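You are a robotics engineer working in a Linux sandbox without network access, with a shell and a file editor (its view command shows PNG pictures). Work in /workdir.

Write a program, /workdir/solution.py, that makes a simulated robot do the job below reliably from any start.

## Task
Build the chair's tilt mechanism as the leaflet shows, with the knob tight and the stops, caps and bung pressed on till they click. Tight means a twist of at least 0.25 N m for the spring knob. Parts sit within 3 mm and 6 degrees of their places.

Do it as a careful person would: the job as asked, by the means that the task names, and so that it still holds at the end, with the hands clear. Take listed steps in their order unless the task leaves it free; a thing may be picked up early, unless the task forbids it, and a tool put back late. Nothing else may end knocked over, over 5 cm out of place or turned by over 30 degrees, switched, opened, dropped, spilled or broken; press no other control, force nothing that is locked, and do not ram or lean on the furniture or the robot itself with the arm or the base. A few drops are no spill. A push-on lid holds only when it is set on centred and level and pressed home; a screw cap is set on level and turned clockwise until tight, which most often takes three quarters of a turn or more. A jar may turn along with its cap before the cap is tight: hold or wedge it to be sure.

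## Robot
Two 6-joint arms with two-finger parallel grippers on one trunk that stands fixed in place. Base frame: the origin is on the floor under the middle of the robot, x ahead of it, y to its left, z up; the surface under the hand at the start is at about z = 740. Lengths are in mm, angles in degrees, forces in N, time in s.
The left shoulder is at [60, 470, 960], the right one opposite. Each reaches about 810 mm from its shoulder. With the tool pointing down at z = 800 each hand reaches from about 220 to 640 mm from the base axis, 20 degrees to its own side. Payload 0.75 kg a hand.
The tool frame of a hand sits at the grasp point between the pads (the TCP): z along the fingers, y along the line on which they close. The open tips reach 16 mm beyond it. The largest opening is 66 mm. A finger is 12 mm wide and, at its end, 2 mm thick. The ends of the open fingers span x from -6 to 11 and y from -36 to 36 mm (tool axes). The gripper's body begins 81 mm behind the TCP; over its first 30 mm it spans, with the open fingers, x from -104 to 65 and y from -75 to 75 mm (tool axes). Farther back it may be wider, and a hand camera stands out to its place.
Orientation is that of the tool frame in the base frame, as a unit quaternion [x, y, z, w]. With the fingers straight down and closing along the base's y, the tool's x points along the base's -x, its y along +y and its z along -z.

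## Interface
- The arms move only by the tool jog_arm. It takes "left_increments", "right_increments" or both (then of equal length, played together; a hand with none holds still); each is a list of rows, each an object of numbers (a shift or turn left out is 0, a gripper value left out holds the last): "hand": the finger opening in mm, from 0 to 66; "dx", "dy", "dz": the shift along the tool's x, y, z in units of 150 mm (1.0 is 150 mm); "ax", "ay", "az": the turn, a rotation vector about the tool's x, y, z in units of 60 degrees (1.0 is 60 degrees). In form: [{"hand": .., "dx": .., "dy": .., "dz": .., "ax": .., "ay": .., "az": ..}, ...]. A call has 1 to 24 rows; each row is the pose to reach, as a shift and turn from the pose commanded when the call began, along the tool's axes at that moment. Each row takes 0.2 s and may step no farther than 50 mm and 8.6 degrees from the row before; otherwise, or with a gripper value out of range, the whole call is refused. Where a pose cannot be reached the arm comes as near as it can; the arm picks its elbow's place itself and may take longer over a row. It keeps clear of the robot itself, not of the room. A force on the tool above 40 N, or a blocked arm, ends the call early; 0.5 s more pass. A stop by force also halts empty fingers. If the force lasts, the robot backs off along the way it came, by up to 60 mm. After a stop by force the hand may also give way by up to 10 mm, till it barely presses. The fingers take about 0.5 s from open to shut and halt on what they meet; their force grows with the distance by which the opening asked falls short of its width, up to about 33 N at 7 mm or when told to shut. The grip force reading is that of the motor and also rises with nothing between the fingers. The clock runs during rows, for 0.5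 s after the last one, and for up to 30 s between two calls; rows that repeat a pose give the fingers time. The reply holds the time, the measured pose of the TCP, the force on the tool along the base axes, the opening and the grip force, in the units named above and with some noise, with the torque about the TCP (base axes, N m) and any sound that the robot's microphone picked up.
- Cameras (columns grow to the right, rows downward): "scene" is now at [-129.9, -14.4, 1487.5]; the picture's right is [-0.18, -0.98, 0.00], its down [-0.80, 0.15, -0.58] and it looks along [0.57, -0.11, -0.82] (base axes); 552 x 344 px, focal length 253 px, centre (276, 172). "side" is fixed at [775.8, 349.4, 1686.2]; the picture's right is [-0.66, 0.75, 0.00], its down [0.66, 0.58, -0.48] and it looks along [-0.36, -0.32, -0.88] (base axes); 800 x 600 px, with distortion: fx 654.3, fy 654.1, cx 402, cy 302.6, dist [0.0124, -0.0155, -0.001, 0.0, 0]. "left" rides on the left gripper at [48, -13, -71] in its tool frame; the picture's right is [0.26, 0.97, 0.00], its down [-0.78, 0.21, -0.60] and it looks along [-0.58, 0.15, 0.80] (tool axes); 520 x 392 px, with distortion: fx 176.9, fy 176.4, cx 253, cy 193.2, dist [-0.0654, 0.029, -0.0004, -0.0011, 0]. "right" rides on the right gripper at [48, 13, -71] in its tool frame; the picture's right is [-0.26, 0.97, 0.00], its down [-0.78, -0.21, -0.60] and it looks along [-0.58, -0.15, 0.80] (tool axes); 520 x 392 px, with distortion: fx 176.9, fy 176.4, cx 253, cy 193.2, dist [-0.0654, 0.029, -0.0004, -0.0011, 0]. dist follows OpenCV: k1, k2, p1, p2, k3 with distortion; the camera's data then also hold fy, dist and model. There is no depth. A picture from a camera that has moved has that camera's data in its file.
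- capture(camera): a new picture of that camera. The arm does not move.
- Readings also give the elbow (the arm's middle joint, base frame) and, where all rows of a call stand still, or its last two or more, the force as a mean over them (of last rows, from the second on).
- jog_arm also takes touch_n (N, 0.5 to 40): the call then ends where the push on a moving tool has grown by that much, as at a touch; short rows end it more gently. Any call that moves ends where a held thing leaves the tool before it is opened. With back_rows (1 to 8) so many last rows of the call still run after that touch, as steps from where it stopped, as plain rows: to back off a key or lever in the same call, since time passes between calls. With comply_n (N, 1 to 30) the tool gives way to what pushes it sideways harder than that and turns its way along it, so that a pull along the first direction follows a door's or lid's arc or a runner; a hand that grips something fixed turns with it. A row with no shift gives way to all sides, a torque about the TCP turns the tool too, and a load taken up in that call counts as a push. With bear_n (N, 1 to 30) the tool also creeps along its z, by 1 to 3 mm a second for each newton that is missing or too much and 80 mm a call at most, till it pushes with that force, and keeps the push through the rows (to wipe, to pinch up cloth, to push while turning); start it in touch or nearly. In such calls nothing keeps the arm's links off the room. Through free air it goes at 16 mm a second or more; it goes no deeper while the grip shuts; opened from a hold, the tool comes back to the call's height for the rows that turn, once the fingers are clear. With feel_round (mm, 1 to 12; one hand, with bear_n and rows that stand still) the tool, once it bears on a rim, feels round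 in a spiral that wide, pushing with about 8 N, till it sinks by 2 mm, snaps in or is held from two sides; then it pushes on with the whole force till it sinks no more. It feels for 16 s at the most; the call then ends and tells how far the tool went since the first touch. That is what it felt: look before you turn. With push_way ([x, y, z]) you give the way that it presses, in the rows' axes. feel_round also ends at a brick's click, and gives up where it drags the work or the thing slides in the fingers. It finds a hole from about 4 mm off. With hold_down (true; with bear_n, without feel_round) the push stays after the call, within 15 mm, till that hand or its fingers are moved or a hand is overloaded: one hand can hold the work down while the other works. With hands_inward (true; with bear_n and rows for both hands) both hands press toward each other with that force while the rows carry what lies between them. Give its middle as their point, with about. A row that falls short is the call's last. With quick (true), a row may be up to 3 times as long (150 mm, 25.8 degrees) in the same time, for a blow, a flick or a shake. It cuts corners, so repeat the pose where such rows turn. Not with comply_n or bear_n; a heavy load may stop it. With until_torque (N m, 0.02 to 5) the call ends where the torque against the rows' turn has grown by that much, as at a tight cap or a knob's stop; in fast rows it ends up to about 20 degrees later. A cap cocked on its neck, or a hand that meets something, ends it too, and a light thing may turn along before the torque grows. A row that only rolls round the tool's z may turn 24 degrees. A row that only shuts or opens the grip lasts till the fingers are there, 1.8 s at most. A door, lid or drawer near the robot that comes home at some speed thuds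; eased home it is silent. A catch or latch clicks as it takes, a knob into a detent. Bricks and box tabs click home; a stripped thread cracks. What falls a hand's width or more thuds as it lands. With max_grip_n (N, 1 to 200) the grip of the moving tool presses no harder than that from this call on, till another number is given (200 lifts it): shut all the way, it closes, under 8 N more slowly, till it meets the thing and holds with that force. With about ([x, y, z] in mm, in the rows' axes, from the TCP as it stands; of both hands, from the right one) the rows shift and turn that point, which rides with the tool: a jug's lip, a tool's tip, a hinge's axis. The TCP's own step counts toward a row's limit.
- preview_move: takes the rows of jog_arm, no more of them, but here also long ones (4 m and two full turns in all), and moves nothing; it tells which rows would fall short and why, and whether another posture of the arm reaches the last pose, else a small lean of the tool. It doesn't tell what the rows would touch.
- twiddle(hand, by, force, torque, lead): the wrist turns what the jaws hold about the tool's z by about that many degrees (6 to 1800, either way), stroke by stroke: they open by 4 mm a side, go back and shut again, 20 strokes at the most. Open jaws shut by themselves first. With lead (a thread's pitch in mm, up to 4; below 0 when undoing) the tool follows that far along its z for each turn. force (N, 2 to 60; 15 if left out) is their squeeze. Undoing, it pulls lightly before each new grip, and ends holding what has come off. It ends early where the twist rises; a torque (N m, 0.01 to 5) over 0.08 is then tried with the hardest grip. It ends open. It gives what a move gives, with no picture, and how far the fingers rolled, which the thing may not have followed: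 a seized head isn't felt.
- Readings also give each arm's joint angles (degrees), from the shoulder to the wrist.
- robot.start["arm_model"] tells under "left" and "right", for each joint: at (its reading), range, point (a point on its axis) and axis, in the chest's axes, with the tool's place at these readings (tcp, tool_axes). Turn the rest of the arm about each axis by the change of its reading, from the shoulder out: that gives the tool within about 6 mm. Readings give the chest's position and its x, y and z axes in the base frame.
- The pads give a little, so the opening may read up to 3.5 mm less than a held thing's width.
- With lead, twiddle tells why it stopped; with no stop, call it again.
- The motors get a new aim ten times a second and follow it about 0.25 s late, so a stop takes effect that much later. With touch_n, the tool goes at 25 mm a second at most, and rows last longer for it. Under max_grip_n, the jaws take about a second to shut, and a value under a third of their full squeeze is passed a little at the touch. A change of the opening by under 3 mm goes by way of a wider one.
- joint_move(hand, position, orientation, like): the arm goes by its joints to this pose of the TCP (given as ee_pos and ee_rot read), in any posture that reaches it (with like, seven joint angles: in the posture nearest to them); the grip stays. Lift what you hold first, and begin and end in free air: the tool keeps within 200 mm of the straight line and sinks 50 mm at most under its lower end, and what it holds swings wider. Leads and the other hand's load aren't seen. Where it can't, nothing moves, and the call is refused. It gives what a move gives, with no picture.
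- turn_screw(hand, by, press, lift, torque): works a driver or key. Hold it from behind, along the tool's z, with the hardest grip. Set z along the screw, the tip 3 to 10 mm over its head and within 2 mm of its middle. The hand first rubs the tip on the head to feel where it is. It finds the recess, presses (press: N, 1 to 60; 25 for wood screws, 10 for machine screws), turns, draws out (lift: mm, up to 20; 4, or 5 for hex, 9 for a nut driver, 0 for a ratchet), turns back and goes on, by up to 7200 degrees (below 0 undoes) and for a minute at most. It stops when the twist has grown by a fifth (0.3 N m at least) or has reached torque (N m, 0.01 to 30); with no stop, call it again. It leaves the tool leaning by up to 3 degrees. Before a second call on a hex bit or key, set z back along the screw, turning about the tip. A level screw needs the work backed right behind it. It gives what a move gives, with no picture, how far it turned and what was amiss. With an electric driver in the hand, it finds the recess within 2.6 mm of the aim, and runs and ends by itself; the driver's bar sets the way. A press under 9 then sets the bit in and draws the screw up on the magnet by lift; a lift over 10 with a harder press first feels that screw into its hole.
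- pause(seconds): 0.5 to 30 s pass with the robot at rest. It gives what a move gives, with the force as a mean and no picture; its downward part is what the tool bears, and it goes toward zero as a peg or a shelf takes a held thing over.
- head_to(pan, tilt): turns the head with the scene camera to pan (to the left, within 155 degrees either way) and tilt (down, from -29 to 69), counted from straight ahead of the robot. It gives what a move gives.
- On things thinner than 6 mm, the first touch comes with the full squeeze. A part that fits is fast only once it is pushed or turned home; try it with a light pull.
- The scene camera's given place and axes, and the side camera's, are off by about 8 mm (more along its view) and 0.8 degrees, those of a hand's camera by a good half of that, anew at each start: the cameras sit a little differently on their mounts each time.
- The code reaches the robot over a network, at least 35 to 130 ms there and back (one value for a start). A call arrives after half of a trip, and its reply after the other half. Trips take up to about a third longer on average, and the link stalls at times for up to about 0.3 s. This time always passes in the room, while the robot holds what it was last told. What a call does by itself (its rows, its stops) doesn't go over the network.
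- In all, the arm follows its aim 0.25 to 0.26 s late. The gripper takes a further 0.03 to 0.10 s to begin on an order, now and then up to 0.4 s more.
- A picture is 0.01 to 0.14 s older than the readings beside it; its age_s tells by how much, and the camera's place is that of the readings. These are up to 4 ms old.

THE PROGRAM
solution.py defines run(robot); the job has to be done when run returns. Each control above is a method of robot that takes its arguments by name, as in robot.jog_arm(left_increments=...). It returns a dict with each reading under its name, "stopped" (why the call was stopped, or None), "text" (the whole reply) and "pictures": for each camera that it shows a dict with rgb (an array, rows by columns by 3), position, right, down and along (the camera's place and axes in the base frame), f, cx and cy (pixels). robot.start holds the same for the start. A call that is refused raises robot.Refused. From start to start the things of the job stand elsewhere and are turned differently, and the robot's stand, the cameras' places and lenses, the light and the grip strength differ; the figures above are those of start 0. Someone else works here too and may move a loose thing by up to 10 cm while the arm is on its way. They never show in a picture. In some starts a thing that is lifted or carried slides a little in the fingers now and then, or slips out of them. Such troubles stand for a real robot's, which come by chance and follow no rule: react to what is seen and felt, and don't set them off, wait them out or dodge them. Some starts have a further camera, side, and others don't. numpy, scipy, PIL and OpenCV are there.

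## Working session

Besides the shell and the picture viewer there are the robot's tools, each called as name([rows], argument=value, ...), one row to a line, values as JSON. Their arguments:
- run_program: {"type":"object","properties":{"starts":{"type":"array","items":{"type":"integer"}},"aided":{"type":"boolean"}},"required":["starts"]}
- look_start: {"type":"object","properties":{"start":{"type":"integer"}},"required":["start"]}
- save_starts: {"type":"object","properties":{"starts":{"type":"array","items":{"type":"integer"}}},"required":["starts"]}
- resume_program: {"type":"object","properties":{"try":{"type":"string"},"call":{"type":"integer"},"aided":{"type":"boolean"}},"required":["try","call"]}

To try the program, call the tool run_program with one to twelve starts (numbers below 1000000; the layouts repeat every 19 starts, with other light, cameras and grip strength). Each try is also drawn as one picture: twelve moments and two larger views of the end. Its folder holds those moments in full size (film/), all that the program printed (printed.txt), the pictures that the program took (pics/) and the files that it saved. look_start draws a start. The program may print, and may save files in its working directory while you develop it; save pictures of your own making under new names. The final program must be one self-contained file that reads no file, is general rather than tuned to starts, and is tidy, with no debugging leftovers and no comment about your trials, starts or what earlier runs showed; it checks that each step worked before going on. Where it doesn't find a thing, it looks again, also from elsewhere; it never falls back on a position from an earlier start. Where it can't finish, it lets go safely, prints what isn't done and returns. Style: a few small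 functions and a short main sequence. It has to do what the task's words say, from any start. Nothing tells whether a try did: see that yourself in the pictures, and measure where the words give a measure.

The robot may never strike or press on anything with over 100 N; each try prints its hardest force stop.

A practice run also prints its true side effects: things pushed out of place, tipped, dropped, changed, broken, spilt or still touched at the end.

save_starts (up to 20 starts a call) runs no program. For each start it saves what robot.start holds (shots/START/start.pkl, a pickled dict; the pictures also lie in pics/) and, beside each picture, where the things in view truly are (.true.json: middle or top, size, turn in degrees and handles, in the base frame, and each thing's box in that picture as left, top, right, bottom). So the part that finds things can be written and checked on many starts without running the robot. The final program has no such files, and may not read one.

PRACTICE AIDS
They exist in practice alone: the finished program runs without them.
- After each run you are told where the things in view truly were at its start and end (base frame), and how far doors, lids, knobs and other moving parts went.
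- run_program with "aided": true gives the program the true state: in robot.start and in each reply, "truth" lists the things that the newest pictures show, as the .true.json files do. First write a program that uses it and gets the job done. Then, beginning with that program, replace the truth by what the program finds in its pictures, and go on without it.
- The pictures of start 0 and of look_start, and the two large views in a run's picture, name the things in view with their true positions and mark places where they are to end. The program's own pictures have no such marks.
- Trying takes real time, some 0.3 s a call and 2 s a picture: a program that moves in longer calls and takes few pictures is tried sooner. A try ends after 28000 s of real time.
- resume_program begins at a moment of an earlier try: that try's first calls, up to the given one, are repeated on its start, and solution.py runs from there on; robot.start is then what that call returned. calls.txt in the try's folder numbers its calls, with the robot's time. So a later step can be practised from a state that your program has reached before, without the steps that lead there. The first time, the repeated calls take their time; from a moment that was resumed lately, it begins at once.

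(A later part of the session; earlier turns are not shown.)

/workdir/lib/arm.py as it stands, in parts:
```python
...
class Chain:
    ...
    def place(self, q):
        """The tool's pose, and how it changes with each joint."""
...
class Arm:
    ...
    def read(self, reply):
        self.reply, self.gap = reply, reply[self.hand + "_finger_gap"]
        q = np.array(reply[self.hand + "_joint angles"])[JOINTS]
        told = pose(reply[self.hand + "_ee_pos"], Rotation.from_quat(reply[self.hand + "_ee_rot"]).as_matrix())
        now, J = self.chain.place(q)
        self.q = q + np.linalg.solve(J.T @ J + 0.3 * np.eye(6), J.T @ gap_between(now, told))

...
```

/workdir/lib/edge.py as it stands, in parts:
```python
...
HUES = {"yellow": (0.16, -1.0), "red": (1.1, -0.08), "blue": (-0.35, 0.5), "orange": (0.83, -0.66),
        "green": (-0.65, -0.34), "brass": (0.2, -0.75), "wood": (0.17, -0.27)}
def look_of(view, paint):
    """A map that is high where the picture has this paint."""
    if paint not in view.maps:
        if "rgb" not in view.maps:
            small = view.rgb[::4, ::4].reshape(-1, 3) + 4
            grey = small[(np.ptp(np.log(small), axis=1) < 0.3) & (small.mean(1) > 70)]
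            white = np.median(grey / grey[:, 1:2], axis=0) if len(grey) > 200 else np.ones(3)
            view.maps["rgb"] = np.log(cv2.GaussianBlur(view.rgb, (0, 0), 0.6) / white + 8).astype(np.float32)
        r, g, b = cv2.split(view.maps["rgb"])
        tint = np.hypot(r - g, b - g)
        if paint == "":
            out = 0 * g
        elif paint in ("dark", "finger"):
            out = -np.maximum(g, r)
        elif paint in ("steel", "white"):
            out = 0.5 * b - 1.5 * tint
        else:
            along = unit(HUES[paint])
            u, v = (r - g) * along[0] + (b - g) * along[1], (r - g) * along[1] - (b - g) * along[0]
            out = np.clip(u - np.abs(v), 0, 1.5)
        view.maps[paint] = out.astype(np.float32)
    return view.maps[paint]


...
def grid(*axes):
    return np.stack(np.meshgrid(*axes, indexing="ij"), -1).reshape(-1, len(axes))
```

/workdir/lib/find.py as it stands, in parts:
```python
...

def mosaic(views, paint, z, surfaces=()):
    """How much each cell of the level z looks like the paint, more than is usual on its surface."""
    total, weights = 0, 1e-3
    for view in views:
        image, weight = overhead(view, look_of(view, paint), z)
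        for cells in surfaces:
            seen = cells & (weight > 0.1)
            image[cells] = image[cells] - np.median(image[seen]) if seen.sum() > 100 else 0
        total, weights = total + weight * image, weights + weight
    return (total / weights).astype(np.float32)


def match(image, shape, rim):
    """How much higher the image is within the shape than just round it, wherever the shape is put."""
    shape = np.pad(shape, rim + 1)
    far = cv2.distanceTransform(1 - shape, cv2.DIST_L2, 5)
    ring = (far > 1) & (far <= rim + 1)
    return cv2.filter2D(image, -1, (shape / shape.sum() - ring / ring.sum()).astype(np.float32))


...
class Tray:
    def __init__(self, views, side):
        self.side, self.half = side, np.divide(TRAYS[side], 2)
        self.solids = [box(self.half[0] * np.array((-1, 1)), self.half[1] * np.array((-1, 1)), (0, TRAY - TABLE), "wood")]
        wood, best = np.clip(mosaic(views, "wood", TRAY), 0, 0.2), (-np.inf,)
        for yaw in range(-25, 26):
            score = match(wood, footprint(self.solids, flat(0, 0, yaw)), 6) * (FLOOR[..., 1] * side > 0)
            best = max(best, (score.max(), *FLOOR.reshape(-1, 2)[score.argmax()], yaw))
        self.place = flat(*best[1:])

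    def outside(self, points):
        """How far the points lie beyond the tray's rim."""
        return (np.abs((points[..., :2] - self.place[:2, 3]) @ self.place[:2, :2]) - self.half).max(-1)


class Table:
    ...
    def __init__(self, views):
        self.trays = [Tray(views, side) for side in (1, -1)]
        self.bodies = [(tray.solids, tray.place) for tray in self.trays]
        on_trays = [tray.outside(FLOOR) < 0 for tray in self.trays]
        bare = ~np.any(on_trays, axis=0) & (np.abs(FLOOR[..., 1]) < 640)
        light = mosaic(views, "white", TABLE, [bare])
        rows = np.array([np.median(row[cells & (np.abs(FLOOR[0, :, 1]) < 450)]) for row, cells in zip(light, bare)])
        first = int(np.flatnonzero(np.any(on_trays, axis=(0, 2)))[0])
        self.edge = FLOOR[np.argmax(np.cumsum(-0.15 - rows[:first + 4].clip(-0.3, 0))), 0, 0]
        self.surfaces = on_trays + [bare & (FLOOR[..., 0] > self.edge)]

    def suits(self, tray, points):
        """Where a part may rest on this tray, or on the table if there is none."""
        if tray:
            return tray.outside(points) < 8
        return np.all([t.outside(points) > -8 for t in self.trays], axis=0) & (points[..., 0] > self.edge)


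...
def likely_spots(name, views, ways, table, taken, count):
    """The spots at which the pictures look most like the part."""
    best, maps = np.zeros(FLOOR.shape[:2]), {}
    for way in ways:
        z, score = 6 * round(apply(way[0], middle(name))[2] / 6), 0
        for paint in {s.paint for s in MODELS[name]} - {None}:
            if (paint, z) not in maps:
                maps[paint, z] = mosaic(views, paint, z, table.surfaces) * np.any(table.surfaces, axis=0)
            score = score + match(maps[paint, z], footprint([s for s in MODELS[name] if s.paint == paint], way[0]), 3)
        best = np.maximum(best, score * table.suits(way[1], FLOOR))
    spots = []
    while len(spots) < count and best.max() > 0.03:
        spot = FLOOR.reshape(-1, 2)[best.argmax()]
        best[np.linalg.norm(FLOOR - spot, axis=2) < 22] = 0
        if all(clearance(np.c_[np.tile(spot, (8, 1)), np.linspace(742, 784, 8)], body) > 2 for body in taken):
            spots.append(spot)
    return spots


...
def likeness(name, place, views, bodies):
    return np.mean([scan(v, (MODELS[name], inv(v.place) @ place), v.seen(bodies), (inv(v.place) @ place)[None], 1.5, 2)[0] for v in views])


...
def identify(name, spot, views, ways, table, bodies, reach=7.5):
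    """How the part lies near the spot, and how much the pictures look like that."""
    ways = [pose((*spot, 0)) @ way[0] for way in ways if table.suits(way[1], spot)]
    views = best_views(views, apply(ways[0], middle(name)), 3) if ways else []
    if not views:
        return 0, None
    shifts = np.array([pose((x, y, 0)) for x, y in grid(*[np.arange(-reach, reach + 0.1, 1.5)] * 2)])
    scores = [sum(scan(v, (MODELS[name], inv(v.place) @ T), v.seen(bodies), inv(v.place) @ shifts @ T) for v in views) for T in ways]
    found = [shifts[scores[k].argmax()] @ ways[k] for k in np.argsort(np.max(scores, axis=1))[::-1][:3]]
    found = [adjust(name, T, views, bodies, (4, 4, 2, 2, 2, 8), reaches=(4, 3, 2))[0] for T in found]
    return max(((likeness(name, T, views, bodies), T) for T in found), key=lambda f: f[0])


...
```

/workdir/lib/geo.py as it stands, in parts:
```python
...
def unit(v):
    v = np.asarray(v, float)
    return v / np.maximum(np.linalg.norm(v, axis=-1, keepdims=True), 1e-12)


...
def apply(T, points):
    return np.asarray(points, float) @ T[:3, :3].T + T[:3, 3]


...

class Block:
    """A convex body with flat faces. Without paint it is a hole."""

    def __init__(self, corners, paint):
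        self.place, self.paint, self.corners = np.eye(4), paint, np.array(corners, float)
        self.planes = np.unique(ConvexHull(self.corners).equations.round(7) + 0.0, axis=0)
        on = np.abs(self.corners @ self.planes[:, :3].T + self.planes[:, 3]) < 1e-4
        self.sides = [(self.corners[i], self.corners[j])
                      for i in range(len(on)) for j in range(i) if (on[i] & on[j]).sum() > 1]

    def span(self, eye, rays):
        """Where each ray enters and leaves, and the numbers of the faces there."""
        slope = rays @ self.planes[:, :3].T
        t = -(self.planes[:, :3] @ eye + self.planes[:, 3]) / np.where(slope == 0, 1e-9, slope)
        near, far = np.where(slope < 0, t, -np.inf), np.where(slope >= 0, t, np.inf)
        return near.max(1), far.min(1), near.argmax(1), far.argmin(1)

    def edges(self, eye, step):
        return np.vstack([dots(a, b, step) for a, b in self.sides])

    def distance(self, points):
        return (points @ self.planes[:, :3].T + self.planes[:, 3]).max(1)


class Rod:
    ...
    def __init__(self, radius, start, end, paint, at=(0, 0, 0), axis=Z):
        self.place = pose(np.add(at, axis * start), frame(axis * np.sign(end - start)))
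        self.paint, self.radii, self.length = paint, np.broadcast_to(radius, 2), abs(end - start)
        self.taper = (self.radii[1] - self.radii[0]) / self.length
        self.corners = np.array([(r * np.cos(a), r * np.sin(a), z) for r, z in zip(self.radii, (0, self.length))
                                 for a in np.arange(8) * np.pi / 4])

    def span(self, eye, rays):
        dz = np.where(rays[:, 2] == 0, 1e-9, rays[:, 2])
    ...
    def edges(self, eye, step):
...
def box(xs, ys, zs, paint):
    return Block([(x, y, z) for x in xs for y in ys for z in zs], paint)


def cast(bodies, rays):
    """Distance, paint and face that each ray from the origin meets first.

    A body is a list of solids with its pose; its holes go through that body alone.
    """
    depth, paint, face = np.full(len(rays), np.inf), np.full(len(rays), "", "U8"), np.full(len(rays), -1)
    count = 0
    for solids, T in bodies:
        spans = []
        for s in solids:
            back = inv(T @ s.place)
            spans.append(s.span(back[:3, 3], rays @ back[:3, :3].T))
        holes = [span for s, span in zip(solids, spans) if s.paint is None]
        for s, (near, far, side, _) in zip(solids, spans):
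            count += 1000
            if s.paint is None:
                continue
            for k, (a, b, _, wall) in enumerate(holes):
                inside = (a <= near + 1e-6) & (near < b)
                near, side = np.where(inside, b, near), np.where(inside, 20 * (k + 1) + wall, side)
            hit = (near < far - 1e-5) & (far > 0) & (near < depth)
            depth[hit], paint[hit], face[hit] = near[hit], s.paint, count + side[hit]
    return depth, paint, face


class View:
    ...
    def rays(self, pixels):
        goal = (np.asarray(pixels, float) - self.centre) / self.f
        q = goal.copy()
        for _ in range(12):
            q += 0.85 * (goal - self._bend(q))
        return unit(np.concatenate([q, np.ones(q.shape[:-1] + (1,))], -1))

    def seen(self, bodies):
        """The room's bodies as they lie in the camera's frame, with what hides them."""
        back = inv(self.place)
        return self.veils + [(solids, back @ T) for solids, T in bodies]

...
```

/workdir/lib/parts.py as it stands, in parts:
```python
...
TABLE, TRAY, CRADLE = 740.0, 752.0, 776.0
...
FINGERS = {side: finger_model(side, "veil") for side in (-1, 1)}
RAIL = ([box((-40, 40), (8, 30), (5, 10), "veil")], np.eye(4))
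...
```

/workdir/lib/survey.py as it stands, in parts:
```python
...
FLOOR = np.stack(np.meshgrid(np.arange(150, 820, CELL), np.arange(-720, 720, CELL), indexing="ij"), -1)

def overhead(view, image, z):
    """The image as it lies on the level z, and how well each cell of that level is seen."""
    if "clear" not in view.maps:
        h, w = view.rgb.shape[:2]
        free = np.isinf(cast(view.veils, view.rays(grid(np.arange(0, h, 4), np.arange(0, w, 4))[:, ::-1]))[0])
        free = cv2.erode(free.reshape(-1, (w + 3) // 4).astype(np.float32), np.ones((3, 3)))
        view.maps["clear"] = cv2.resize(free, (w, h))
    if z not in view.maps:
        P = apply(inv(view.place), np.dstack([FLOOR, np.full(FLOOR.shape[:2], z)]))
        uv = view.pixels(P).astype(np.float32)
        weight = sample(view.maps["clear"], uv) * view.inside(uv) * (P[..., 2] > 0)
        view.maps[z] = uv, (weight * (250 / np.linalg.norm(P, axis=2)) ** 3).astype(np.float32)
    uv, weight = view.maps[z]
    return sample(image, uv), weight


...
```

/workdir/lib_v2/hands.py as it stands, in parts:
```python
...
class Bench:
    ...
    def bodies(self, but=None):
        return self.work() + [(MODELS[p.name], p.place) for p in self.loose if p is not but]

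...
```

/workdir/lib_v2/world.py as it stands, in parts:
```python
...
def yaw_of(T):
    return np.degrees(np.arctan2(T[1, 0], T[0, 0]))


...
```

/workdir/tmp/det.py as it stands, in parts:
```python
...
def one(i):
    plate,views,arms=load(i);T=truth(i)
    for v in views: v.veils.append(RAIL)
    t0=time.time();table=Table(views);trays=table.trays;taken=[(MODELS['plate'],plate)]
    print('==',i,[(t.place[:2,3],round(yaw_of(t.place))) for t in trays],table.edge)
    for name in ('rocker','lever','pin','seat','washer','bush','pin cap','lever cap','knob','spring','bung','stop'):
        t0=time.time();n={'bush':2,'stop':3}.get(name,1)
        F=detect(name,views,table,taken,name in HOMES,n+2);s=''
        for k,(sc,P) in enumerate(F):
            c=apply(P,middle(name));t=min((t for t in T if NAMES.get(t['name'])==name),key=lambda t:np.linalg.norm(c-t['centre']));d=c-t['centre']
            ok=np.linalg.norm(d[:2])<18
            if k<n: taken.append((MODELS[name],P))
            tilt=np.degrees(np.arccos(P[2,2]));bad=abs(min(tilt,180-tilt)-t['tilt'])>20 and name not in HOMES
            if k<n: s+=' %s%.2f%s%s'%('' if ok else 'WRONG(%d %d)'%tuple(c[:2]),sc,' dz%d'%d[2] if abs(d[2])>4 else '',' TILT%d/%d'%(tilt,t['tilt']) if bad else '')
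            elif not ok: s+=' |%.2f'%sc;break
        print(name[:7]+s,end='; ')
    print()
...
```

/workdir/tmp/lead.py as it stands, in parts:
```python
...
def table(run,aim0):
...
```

```bash
cd /workdir; python - <<'EOF'
p='lib/geo.py'; s=open(p).read()
a=s.index('    depth, paint, face = np.full(len(rays), np.inf)'); b=s.index('        spans = []')
s=s[:a]+'''    depth, paint, face = np.full(len(rays), np.inf), np.full(len(rays), "", "U8"), np.full(len(rays), -1)
    ahead, count = unit(rays.sum(0)), 0
    spread = np.arccos(min(1, (rays @ ahead).min(initial=1)))
    for solids, T in bodies:
        balls = np.array([s.ball for s in solids])
        centres = apply(T, balls[:, :3])
        far = np.linalg.norm(centres, axis=1)
        off = np.arccos(np.clip(centres @ ahead / far, -1, 1)) - np.arcsin(np.minimum(balls[:, 3] / far, 1))
        solids = [s for s, near in zip(solids, (off < spread) | (far < balls[:, 3])) if near]
'''+s[b:]
s=s.replace('''class Block:
''','''def ball(points):
    """Centre and radius of a ball round the points."""
    return np.r_[points.mean(0), np.linalg.norm(points - points.mean(0), axis=1).max() + 0.1]


class Block:
''')
s=s.replace('''        self.planes = np.unique(''','''        self.ball = ball(self.corners)
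        self.planes = np.unique(''')
s=s.replace('''                                 for a in np.arange(8) * np.pi / 4])
''','''                                 for a in np.arange(8) * np.pi / 4])
        self.ball = ball(apply(self.place, self.corners))
''')
open(p,'w').write(s)
p='lib/edge.py'; s=open(p).read()
s=s.replace('''        else:
            along = unit(HUES[paint])''','''        elif paint == "wood":
            out = np.maximum(0.3 - np.hypot(r - g - HUES[paint][0], b - g - HUES[paint][1]), -0.1)
        else:
            along = unit(HUES[paint])''')
open(p,'w').write(s)
p='lib/find.py'; s=open(p).read()
a=s.index('def mosaic('); b=s.index('def match(')
s=s[:a]+'''def mosaic(views, images, z):
    """The views' images, laid together on the level z."""
    layers = [overhead(view, image, z) for view, image in zip(views, images)]
    return sum(image * weight for image, weight in layers) / (sum(weight for _, weight in layers) + np.float32(1e-3))


'''+s[b:]
s=s.replace('np.clip(mosaic(views, "wood", TRAY), 0, 0.2)','mosaic(views, [look_of(v, "wood").clip(0, 0.2) for v in views], TRAY)')
a=s.index('        on_trays = ['); b=s.index('    def suits(')
s=s[:a]+'''        bare = np.all([tray.outside(FLOOR) > 0 for tray in self.trays], axis=0) & (np.abs(FLOOR[..., 1]) < 450)
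        self.edge = FLOOR[0, 0, 0]
        light = mosaic(views, [self.excess(view, "white", []) for view in views], TABLE)
        rows = np.array([np.median(row[cells]) for row, cells in zip(light, bare)])[:bare.sum(1).clip(345).argmin() + 4]
        self.edge = FLOOR[np.argmax(np.cumsum(-0.15 - rows.clip(-0.3, 0))), 0, 0]

    def excess(self, view, paint, known):
        """How much more each pixel looks like the paint than is usual on the surface behind it."""
        look = look_of(view, paint)
        if ("ground", self.edge) not in view.maps:
            top = [box((self.edge, 900), (-660, 660), (TABLE - 1, TABLE), "table")]
            ground = paints_in(view, view.seen(self.bodies + known + [(top, np.eye(4))]))
            view.maps["ground", self.edge] = [enlarge(view, ground == p) > 0.5 for p in ("table", "wood")]
        image = np.zeros_like(look)
        for pixels in view.maps["ground", self.edge]:
            image[pixels] = look[pixels] - np.median(look[pixels]) if pixels.any() else 0
        return image

'''+s[b:]
s=s.replace("maps[paint, z] = mosaic(views, paint, z, table.surfaces) * np.any(table.surfaces, axis=0)","maps[paint, z] = mosaic(views, [table.excess(view, paint, taken[:1]) for view in views], z)")
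s=s.replace("return max(((likeness(name, T, views, bodies), T) for T in found)","return max(((likeness(name, T, views, bodies) + 0.05 * (T[2, 2] > 0.95), T) for T in found)")
open(p,'w').write(s)
p='lib/survey.py'; s=open(p).read()
a=s.index('def overhead('); b=s.index('    if z not in view.maps')
s=s[:a]+'''def paints_in(view, bodies):
    """The paint that every fourth pixel shows of these bodies."""
    h, w = view.rgb.shape[:2]
    pixels = grid(np.arange(1.5, h, 4), np.arange(1.5, w, 4))[:, ::-1]
    return cast(bodies, view.rays(pixels))[1].reshape(-1, (w + 2) // 4)


def enlarge(view, mask):
    """A coarse mask at the size of the picture, shrunk from its edges."""
    return cv2.resize(cv2.erode(mask.astype(np.float32), np.ones((3, 3))), view.rgb.shape[1::-1])


def overhead(view, image, z):
    """The image as it lies on the level z, and how well each cell of that level is seen."""
    if "clear" not in view.maps:
        view.maps["clear"] = enlarge(view, paints_in(view, view.veils) == "")
'''+s[b:]
open(p,'w').write(s)
p='tmp/det.py'; s=open(p).read()
s=s.replace("[(t.place[:2,3],round(yaw_of(t.place))) for t in trays],","").replace("    print()","    print(round(time.time()-t1),'s')").replace("    t0=time.time();table","    t1=time.time();table").replace("print('==',i,table.edge)","print('==',i,table.edge,end=' ')")
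s=s.replace("' dz%d'%d[2] if abs(d[2])>4 else ''","' dz%d'%d[2] if abs(d[2])>7 else ''").replace("' TILT%d/%d'%(tilt,t['tilt']) if bad else ''","'T' if bad else ''").replace("name[:7]","name[:2]+name[-1]")
s=s.replace("for v in views: v.veils.append(RAIL)","for v in views: v.veils=[(FINGERS[k],T_) for k,(_,T_) in zip((-1,1),v.veils)]+[RAIL]")
open(p,'w').write(s)
EOF
cd tmp; export OMP_NUM_THREADS=1 OPENBLAS_NUM_THREADS=1; (time python det.py 0 1 2 3 4 5 6 7 > c1.txt) 2>&1 | grep -v '^$\|user\|sys' & python det.py 8 9 13 14 16 17 18 > c2.txt; wait; cat c1.txt c2.txt | sed 's/array//g; s/0\././g'
```

```text
real	3m35.745s
== 0 272.5 ror .40 |.13; ler .82; pin .70 |.49; set .83 |.33; war .89 |.15; buh .73 .70 |.11; pip .86; lep .72; knb WRONG(713 -243).39T |.33; spg .54; bug .77; stp .94 .86T .77 |.10; 24 s
== 1 277.5 ror .44 |.18; ler .75 |.53; pin .51; set .63 |.21; war .92 |.21; buh .83 .74 |.10; pip .87; lep .74; knb .86 |.51; spg .73 |.21; bug .78; stp .90 .79 .79 |.22; 27 s
== 2 225.0 ror .51 |.30; ler .64 |.46; pin .75; set .78 |.13; war .78 dz7 |.21; buh .72 .69 |.42; pip .86 |.09; lep .76; knb .92 |.31; spg .56 dz-7 |.34; bug .66 |.15; stp .81 .66T .57 |.10; 26 s
== 3 222.5 ror .60 |.29; ler .75 |.51; pin .81; set .85 |.21; war .95 |.24; buh .82 .65 |.16; pip .88 |.19; lep .76; knb WRONG(654 -108).33T |.33; spg .61 |.26; bug .83 |.33; stp .91 .82 .70 |.23; 30 s
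== 4 18.0 ror .82 |.42; ler .63 |.04; pin .76; set .78 |.12; war .90 |.33; buh .74 .69; pip .85 |.25; lep .74; knb .73T |.51; spg .45 |.15; bug .83 |.26; stp .74 .72 .66T |.27; 26 s
== 5 227.5 ror .76 |.46; ler .71 |.54; pin .76 |.57; set .77 |.29; war .92 |.16; buh .80 .71 |.21; pip .84; lep .69; knb .91 |.44; spg .49 |.18; bug .73T |.07; stp .82T .78 .70 |.13; 26 s
== 6 22.0 ror .60 |.36; ler .77 |.11; pin .71; set .85 |.20; war .89 |.32; buh .84 .77 |.32; pip .86 |.12; lep .63; knb .82 |.37; spg .59 |.50; bug .77; stp .85 .84 .83 |.12; 29 s
== 7 22.0 ror .73 |.32; ler .67 |.46; pin .74 |.54; set .64 |.22; war .91 |.22; buh .73 .66 |.20; pip .87 |.17; lep .73; knb .83 |.39; spg .52; bug .81 |.20; stp .79 .75 .72 |.09; 26 s
== 8 272.5 ror .38 |.30; ler .75; pin .78; set .67 |.21; war .94 |.21; buh .77 .72 |.15; pip .85 |.25; lep .73; knb .83 |.33; spg .50; bug .76 |.30; stp .88 .74 .45 |.08; 26 s
== 9 277.5 ror .56 |.32; ler .76; pin .73 |.56; set .75 |.23; war .84 |.21; buh .72 .68 |.20; pip .79 |.26; lep .70; knb .79 |.51; spg .52 |.34; bug .77T; stp .92 .70 .55T |.11; 27 s
== 13 225.0 ror .44 |.26; ler .76; pin .72; set .83 |.24; war .96 |.31; buh .79 .65 |.19; pip .85; lep .72; knb .76T |.34; spg .58; bug .61; stp .89 .65T .64 |.23; 24 s
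== 14 217.5 ror .79 |.31; ler .72 |.18; pin .82; set .75 |.36; war .87 |.25; buh .84 .76 |.13; pip .91 |.21; lep .81; knb .90 |.36; spg .66 |.38; bug .88 |.23; stp .81 .78T .71 |.13; 24 s
== 16 237.5 ror .48 |.28; ler .65 |.56; pin .78 |.43; set .77 |.37; war .92 |.20; buh .77 .70 |.24; pip .86 |.19; lep .76; knb .79T |.41; spg .65; bug .89 |.66; stp .83 .81 .75 |.10; 31 s
== 17 227.5 ror .73 |.42; ler .76 |.56; pin .56 |.41; set .72 |.26; war .94 |.31; buh .82 .65 |.04; pip .89 |.17; lep .70; knb .96 |.44; spg .51; bug .61; stp .80 .70 .42T |.38; 28 s
== 18 22.0 ror .46 |.35; ler .72 |.48; pin .78; set .90 |.26; war .93 |.14; buh .73 .72 |.08; pip .86; lep .76; knb WRONG(660 -288).39T |.31; spg .64 |.15; bug .82; stp .89 .81 .74 |.20; 26 s
```

```bash
cd /workdir; ls; wc -l lib/*.py; cat build.py
```

```text
build.py
dev
lib
lib_v1
lib_v2
pics
runs
shots
show.py
solution.py
start0
tmp
    22 lib/aid.py
   253 lib/arm.py
    59 lib/dbg.py
   142 lib/edge.py
   163 lib/find.py
   207 lib/geo.py
   245 lib/hands.py
   131 lib/parts.py
    63 lib/plan.py
   100 lib/skills.py
   107 lib/survey.py
    20 lib/t_fr.py
    29 lib/t_kp.py
     9 lib/t_kp2.py
    20 lib/t_kp3.py
    12 lib/t_mount.py
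    22 lib/t_plan.py
    50 lib/world.py
    53 lib/x1.py
    47 lib/x10.py
    36 lib/x11.py
    28 lib/x12.py
    48 lib/x13.py
    15 lib/x14.py
    38 lib/x2.py
    28 lib/x3.py
    60 lib/x4.py
   152 lib/x5.py
    51 lib/x6.py
    90 lib/x7.py
    70 lib/x8.py
   103 lib/x9.py
  2473 total
import sys, re, base64, zlib
mods = [a for a in sys.argv[1:] if ':' not in a]
res = [a for a in sys.argv[1:] if ':' in a]
imports, body = [], []
for m in mods:
    lines = open(f'/workdir/lib/{m}.py').read().split('\n')
    keep = []
    for l in lines:
        if re.match(r'from \w+ import \*', l): continue
        if re.match(r'(import |from \S+ import )', l):
            if l not in imports: imports.append(l)
        elif l == 'RESUME = None' and res:
            run, call = res[0].split(':')
            keep.append('RESUME = %r' % base64.b64encode(zlib.compress(open(f'/workdir/runs/{run}/state_{call}.pkl', 'rb').read())).decode())
        else: keep.append(l)
    body.append('\n'.join(keep).strip('\n'))
open('/workdir/solution.py', 'w').write('\n'.join(sorted(imports, key=lambda l: (l.startswith('from'), l))) + '\n\n' + '\n\n\n'.join(body) + '\n')
```

```bash
cd /workdir; cat lib/geo.py lib/edge.py
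```

```text
import cv2
import numpy as np
from scipy.spatial import ConvexHull
from scipy.spatial.transform import Rotation

X, Y, Z = np.eye(3)


def unit(v):
    v = np.asarray(v, float)
    return v / np.maximum(np.linalg.norm(v, axis=-1, keepdims=True), 1e-12)


def pose(p=(0, 0, 0), R=None):
    T = np.eye(4)
    T[:3, 3] = p
    if R is not None:
        T[:3, :3] = R
    return T


def turn(axis, degrees):
    return Rotation.from_rotvec(unit(axis) * np.radians(degrees)).as_matrix()


def inv(T):
    return pose(-T[:3, :3].T @ T[:3, 3], T[:3, :3].T)


def apply(T, points):
    return np.asarray(points, float) @ T[:3, :3].T + T[:3, 3]


def to_pose(v):
    """Pose from a shift in mm and a rotation vector in degrees."""
    return pose(v[:3], Rotation.from_rotvec(v[3:6], degrees=True).as_matrix())


def to_vector(T):
    return np.r_[T[:3, 3], Rotation.from_matrix(T[:3, :3]).as_rotvec(degrees=True)]


def frame(z, x=None):
    """Axes with the given z, and x as near as possible to the given one."""
    z = unit(z)
    if x is None:
        x = X if abs(z[0]) < 0.8 else Y
    y = unit(np.cross(z, x))
    return np.column_stack([np.cross(y, z), y, z])


def dots(a, b, step):
    """Points and tangents along a straight edge."""
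    n = max(2, int(round(np.linalg.norm(b - a) / step)))
    return np.c_[a + np.outer((np.arange(n) + 0.5) / n, b - a), np.tile(unit(b - a), (n, 1))]


def ball(points):
    """Centre and radius of a ball round the points."""
    return np.r_[points.mean(0), np.linalg.norm(points - points.mean(0), axis=1).max() + 0.1]


class Block:
    """A convex body with flat faces. Without paint it is a hole."""

    def __init__(self, corners, paint):
        self.place, self.paint, self.corners = np.eye(4), paint, np.array(corners, float)
        self.ball = ball(self.corners)
        self.planes = np.unique(ConvexHull(self.corners).equations.round(7) + 0.0, axis=0)
        on = np.abs(self.corners @ self.planes[:, :3].T + self.planes[:, 3]) < 1e-4
        self.sides = [(self.corners[i], self.corners[j])
                      for i in range(len(on)) for j in range(i) if (on[i] & on[j]).sum() > 1]

    def span(self, eye, rays):
        """Where each ray enters and leaves, and the numbers of the faces there."""
        slope = rays @ self.planes[:, :3].T
        t = -(self.planes[:, :3] @ eye + self.planes[:, 3]) / np.where(slope == 0, 1e-9, slope)
        near, far = np.where(slope < 0, t, -np.inf), np.where(slope >= 0, t, np.inf)
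        return near.max(1), far.min(1), near.argmax(1), far.argmin(1)

    def edges(self, eye, step):
        return np.vstack([dots(a, b, step) for a, b in self.sides])

    def distance(self, points):
        return (points @ self.planes[:, :3].T + self.planes[:, 3]).max(1)


class Rod:
    """A cylinder or a blunt cone along an axis. Without paint it is a hole."""

    def __init__(self, radius, start, end, paint, at=(0, 0, 0), axis=Z):
        self.place = pose(np.add(at, axis * start), frame(axis * np.sign(end - start)))
        self.paint, self.radii, self.length = paint, np.broadcast_to(radius, 2), abs(end - start)
        self.taper = (self.radii[1] - self.radii[0]) / self.length
        self.corners = np.array([(r * np.cos(a), r * np.sin(a), z) for r, z in zip(self.radii, (0, self.length))
                                 for a in np.arange(8) * np.pi / 4])
        self.ball = ball(apply(self.place, self.corners))

    def span(self, eye, rays):
        dz = np.where(rays[:, 2] == 0, 1e-9, rays[:, 2])
        flat = np.sort(np.c_[-eye[2] / dz, (self.length - eye[2]) / dz], axis=1)
        r, dr = self.radii[0] + self.taper * eye[2], self.taper * dz
        A, B = (rays[:, :2] ** 2).sum(1) - dr * dr + 1e-12, rays[:, :2] @ eye[:2] - r * dr
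        root = np.sqrt(np.maximum(B * B - A * (eye[:2] @ eye[:2] - r * r), 0))
        a, b = (-B - root) / A, (-B + root) / A
        a, b = np.where((A < 0) & (dr < 0), -np.inf, a), np.where((A < 0) & (dr > 0), np.inf, b)
        return np.maximum(a, flat[:, 0]), np.minimum(b, flat[:, 1]), 1 * (a > flat[:, 0]), 1 * (b < flat[:, 1])

    def edges(self, eye, step):
        out = []
        for r, z in zip(self.radii, (0, self.length)):
            a = np.linspace(0, 2 * np.pi, max(12, int(round(6.3 * r / step))), endpoint=False)
            out.append(np.c_[r * np.cos(a), r * np.sin(a), 0 * a + z, -np.sin(a), np.cos(a), 0 * a])
        wide = np.arccos(np.clip((self.radii[0] + self.taper * eye[2]) / max(np.hypot(*eye[:2]), 1e-6), -1, 1))
        for a in np.arctan2(eye[1], eye[0]) + np.array([-wide, wide]):
            side = np.array([np.cos(a), np.sin(a), 0])
            out.append(dots(side * self.radii[0], side * self.radii[1] + Z * self.length, step))
        return np.vstack(out)

    def distance(self, points):
        z = points[:, 2]
        return np.maximum(np.hypot(points[:, 0], points[:, 1]) - self.radii.max(), np.maximum(-z, z - self.length))


def clearance(points, body):
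    """The least distance of the points from a body, which is a list of solids with its pose."""
    solids, T = body
    points = apply(inv(T), points)
    size = np.vstack([apply(s.place, s.corners) for s in solids])
    points = points[np.all((points > size.min(0) - 25) & (points < size.max(0) + 25), axis=1)]
    return min(s.distance(apply(inv(s.place), points)).min(initial=25) for s in solids if s.paint is not None)


def box(xs, ys, zs, paint):
    return Block([(x, y, z) for x in xs for y in ys for z in zs], paint)


def cast(bodies, rays):
    """Distance, paint and face that each ray from the origin meets first.

    A body is a list of solids with its pose; its holes go through that body alone.
    """
    depth, paint, face = np.full(len(rays), np.inf), np.full(len(rays), "", "U8"), np.full(len(rays), -1)
    ahead, count = unit(rays.sum(0)), 0
    spread = np.arccos(min(1, (rays @ ahead).min(initial=1)))
    for solids, T in bodies:
        balls = np.array([s.ball for s in solids])
        centres = apply(T, balls[:, :3])
        far = np.linalg.norm(centres, axis=1)
        off = np.arccos(np.clip(centres @ ahead / far, -1, 1)) - np.arcsin(np.minimum(balls[:, 3] / far, 1))
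        solids = [s for s, near in zip(solids, (off < spread) | (far < balls[:, 3])) if near]
        spans = []
        for s in solids:
            back = inv(T @ s.place)
            spans.append(s.span(back[:3, 3], rays @ back[:3, :3].T))
        holes = [span for s, span in zip(solids, spans) if s.paint is None]
        for s, (near, far, side, _) in zip(solids, spans):
            count += 1000
            if s.paint is None:
                continue
            for k, (a, b, _, wall) in enumerate(holes):
                inside = (a <= near + 1e-6) & (near < b)
                near, side = np.where(inside, b, near), np.where(inside, 20 * (k + 1) + wall, side)
            hit = (near < far - 1e-5) & (far > 0) & (near < depth)
            depth[hit], paint[hit], face[hit] = near[hit], s.paint, count + side[hit]
    return depth, paint, face


class View:
    """One picture with its lens; points are in the camera's frame."""

    def __init__(self, picture):
        self.f = np.array([picture["f"], picture.get("fy", picture["f"])])
        self.centre = np.array([picture["cx"], picture["cy"]])
        self.dist = np.array(picture.get("dist", np.zeros(5)), float)
        axes = np.column_stack([picture[k] for k in ("right", "down", "along")])
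        self.place = pose(picture["position"], Rotation.from_matrix(axes).as_matrix())
        self.rgb, self.maps, self.veils = picture["rgb"].astype(np.float32), {}, []

    def _bend(self, q):
        k1, k2, p1, p2, k3 = self.dist
        x, y = q[..., 0], q[..., 1]
        r = np.minimum(x * x + y * y, 6.0)
        g = 1 + r * (k1 + r * (k2 + r * k3))
        return np.stack([x * g + 2 * p1 * x * y + p2 * (r + 2 * x * x),
                         y * g + 2 * p2 * x * y + p1 * (r + 2 * y * y)], -1)

    def pixels(self, points):
        return self._bend(points[..., :2] / np.maximum(points[..., 2:], 1e-3)) * self.f + self.centre

    def rays(self, pixels):
        goal = (np.asarray(pixels, float) - self.centre) / self.f
        q = goal.copy()
        for _ in range(12):
            q += 0.85 * (goal - self._bend(q))
        return unit(np.concatenate([q, np.ones(q.shape[:-1] + (1,))], -1))

    def seen(self, bodies):
        """The room's bodies as they lie in the camera's frame, with what hides them."""
        back = inv(self.place)
        return self.veils + [(solids, back @ T) for solids, T in bodies]

    def inside(self, pixels, margin=3):
        h, w = self.rgb.shape[:2]
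        return np.all((pixels > margin) & (pixels < (w - 1 - margin, h - 1 - margin)), axis=-1)


from geo import *

HUES = {"yellow": (0.16, -1.0), "red": (1.1, -0.08), "blue": (-0.35, 0.5), "orange": (0.83, -0.66),
        "green": (-0.65, -0.34), "brass": (0.2, -0.75), "wood": (0.17, -0.27)}


def look_of(view, paint):
    """A map that is high where the picture has this paint."""
    if paint not in view.maps:
        if "rgb" not in view.maps:
            small = view.rgb[::4, ::4].reshape(-1, 3) + 4
            grey = small[(np.ptp(np.log(small), axis=1) < 0.3) & (small.mean(1) > 70)]
            white = np.median(grey / grey[:, 1:2], axis=0) if len(grey) > 200 else np.ones(3)
            view.maps["rgb"] = np.log(cv2.GaussianBlur(view.rgb, (0, 0), 0.6) / white + 8).astype(np.float32)
        r, g, b = cv2.split(view.maps["rgb"])
        tint = np.hypot(r - g, b - g)
        if paint == "":
            out = 0 * g
        elif paint in ("dark", "finger"):
            out = -np.maximum(g, r)
        elif paint in ("steel", "white"):
            out = 0.5 * b - 1.5 * tint
        elif paint == "wood":
            out = np.maximum(0.3 - np.hypot(r - g - HUES[paint][0], b - g - HUES[paint][1]), -0.1)
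        else:
            along = unit(HUES[paint])
            u, v = (r - g) * along[0] + (b - g) * along[1], (r - g) * along[1] - (b - g) * along[0]
            out = np.clip(u - np.abs(v), 0, 1.5)
        view.maps[paint] = out.astype(np.float32)
    return view.maps[paint]


def sample(image, pixels):
    p = pixels.astype(np.float32)
    return cv2.remap(image, p[..., 0], p[..., 1], cv2.INTER_LINEAR, borderMode=cv2.BORDER_REPLICATE)


def outline(view, body, others=(), step=2.5, creases=False):
    """The body's visible edges between unlike paints: points in its own frame, outward normals, paints."""
    solids, T = body
    rows = []
    for s in solids:
        e = s.edges(inv(T @ s.place)[:3, 3], step)
        rows.append(np.c_[apply(s.place, e[:, :3]), e[:, 3:] @ s.place[:3, :3].T])
    rows = np.vstack(rows)
    P = apply(T, rows[:, :3])
    uv = view.pixels(P)
    keep = (P[:, 2] > 15) & view.inside(uv, 4)
    rows, P, uv = rows[keep], P[keep], uv[keep]
    along = unit(view.pixels(P + 0.05 * rows[:, 3:] @ T[:3, :3].T) - uv)
    normal = np.c_[along[:, 1], -along[:, 0]]
    offsets = np.array([-2.0, -0.15, 0.15, 2.0])[:, None, None]
    depth, paint, face = (a.reshape(4, -1) for a in
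                          cast([body, *others], view.rays(uv + offsets * normal).reshape(-1, 3)))
    far = np.linalg.norm(P, axis=1)
    keep = (depth[1:3].max(0) > far - 1.0) & (np.abs(depth[1:3].min(0) - far) < 4)
    keep &= (paint[1] != paint[2]) | (creases & (face[1] != face[2]))
    keep &= (paint[0] == paint[1]) & (paint[2] == paint[3]) & ~np.any(paint == "veil", axis=0)
    flip = depth[0] > depth[3]
    normal[flip], paint[:, flip] = -normal[flip], paint[::-1, flip]
    return rows[keep, :3], normal[keep], paint[1, keep], paint[2, keep]


def contrast(view, pixels, behind, ahead):
    """For rows of pixels across edges: how much more each looks like the paint behind than the one ahead."""
    out = np.zeros(pixels.shape[:2], np.float32)
    for paints, sign in ((behind, 1), (ahead, -1)):
        for paint in set(paints):
            out[paints == paint] += sign * sample(look_of(view, paint), pixels[paints == paint])
    return out


def find_edges(view, uv, normal, behind, ahead, reach):
    """How far along its normal each edge lies in the picture, and how clear it is."""
    s = np.arange(-reach - 2, reach + 2.1, 0.5)
    pixels = uv[:, None] + s[:, None] * normal[:, None]
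    level = contrast(view, pixels, behind, ahead)
    fall = level[:, 2:-6] - level[:, 6:-2]
    same = behind == ahead
    if same.any():
        level = sample(look_of(view, "dark"), pixels[same])
        fall[same] = np.abs(level[:, 2:-6] - level[:, 6:-2])
    best = (np.sqrt(np.maximum(fall, 0)) * np.exp(-0.5 * (s[4:-4] / (1.2 * reach)) ** 2)).argmax(1)
    rows = np.arange(len(uv))
    shift = s[4:-4][best]
    for _ in range(2):
        colours = sample(view.rgb, uv[:, None] + (shift[:, None] + np.arange(-4, 5) * 0.4)[..., None] * normal[:, None])
        jump = colours[:, 0] - colours[:, -1]
        share = np.einsum("nsc,nc->ns", colours - colours[:, -1:], jump) / ((jump ** 2).sum(1)[:, None] + 1e-6)
        shift = shift + np.clip((np.clip(share, -0.2, 1.2).sum(1) - 4.5) * 0.4, -0.6, 0.6)
    clear = np.clip((fall[rows, best] - 0.06) / 0.2, 0, 1) * np.clip(np.linalg.norm(jump, axis=1) / 25, 0, 1)
    return shift, clear


def fit(scenes, spread, reaches=(8, 5, 3, 2), start=None, step=2.5, creases=False):
    """Moves models onto their edges in pictures.

    A scene is (view, solids, pose in the camera as a function of the unknowns, other bodies
    as such a function). The unknowns are expected at zero within their spread, and each
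    outline may look a little too wide or narrow. Returns the unknowns, their covariance, and
    for each scene the count of edge points that fit and of all.
    """
    n = len(spread)
    spread = np.r_[spread, np.full(len(scenes), 0.4)]
    x = np.r_[np.zeros(n) if start is None else start, np.zeros(len(scenes))]
    for reach in reaches:
        found = []
        for view, solids, where, others in scenes:
            P, normal, behind, ahead = outline(view, (solids, where(x[:n])), others(x[:n]), step, creases)
            uv = view.pixels(apply(where(x[:n]), P))
            shift, clear = find_edges(view, uv, normal, behind, ahead, reach) if len(P) else (uv[:, 0], uv[:, 0])
            found.append((view, where, P, normal, uv + shift[:, None] * normal, clear))

        def misses(x):
            return np.concatenate([((view.pixels(apply(where(x[:n]), P)) - goal) * normal).sum(1) + wider
                                   for (view, where, P, normal, goal, _), wider in zip(found, x[n:])])

        clear = np.concatenate([f[-1] for f in found])
        r = misses(x)
        J = np.column_stack([(misses(x + d) - r) / 0.01 for d in 0.01 * np.eye(len(x))])
        for scale in np.geomspace(reach, max(0.45, reach / 6), 6):
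            w = clear / (1 + (r / scale) ** 2) ** 2 / max(1.0, scale) ** 2
            information = J.T @ (w[:, None] * J) + np.diag(spread ** -2)
            x = x - np.linalg.solve(information, J.T @ (w * r) + x / spread ** 2)
            r = misses(x)
    good = np.split((np.abs(r) < 1) & (clear > 0.2), np.cumsum([len(f[2]) for f in found])[:-1])
    fit.wider = x[n:]
    return x[:n], np.linalg.inv(information)[:n, :n], [(int(g.sum()), len(g)) for g in good]


def scan(view, body, others, moves, width=2.0, step=3.0):
    """How well the body's outline suits the picture after each of these moves (poses in the camera)."""
    P, normal, behind, ahead = outline(view, body, others, step)
    if len(P) < 8:
        return np.zeros(len(moves))
    uv = view.pixels(np.einsum("mij,nj->nmi", moves[:, :3, :3], P) + moves[:, :3, 3])
    fall = sum(s * contrast(view, uv - s * width * normal[:, None], behind, ahead) for s in (1, -1))
    return np.tanh(fall / 0.6).mean(0)


def grid(*axes):
    return np.stack(np.meshgrid(*axes, indexing="ij"), -1).reshape(-1, len(axes))
```

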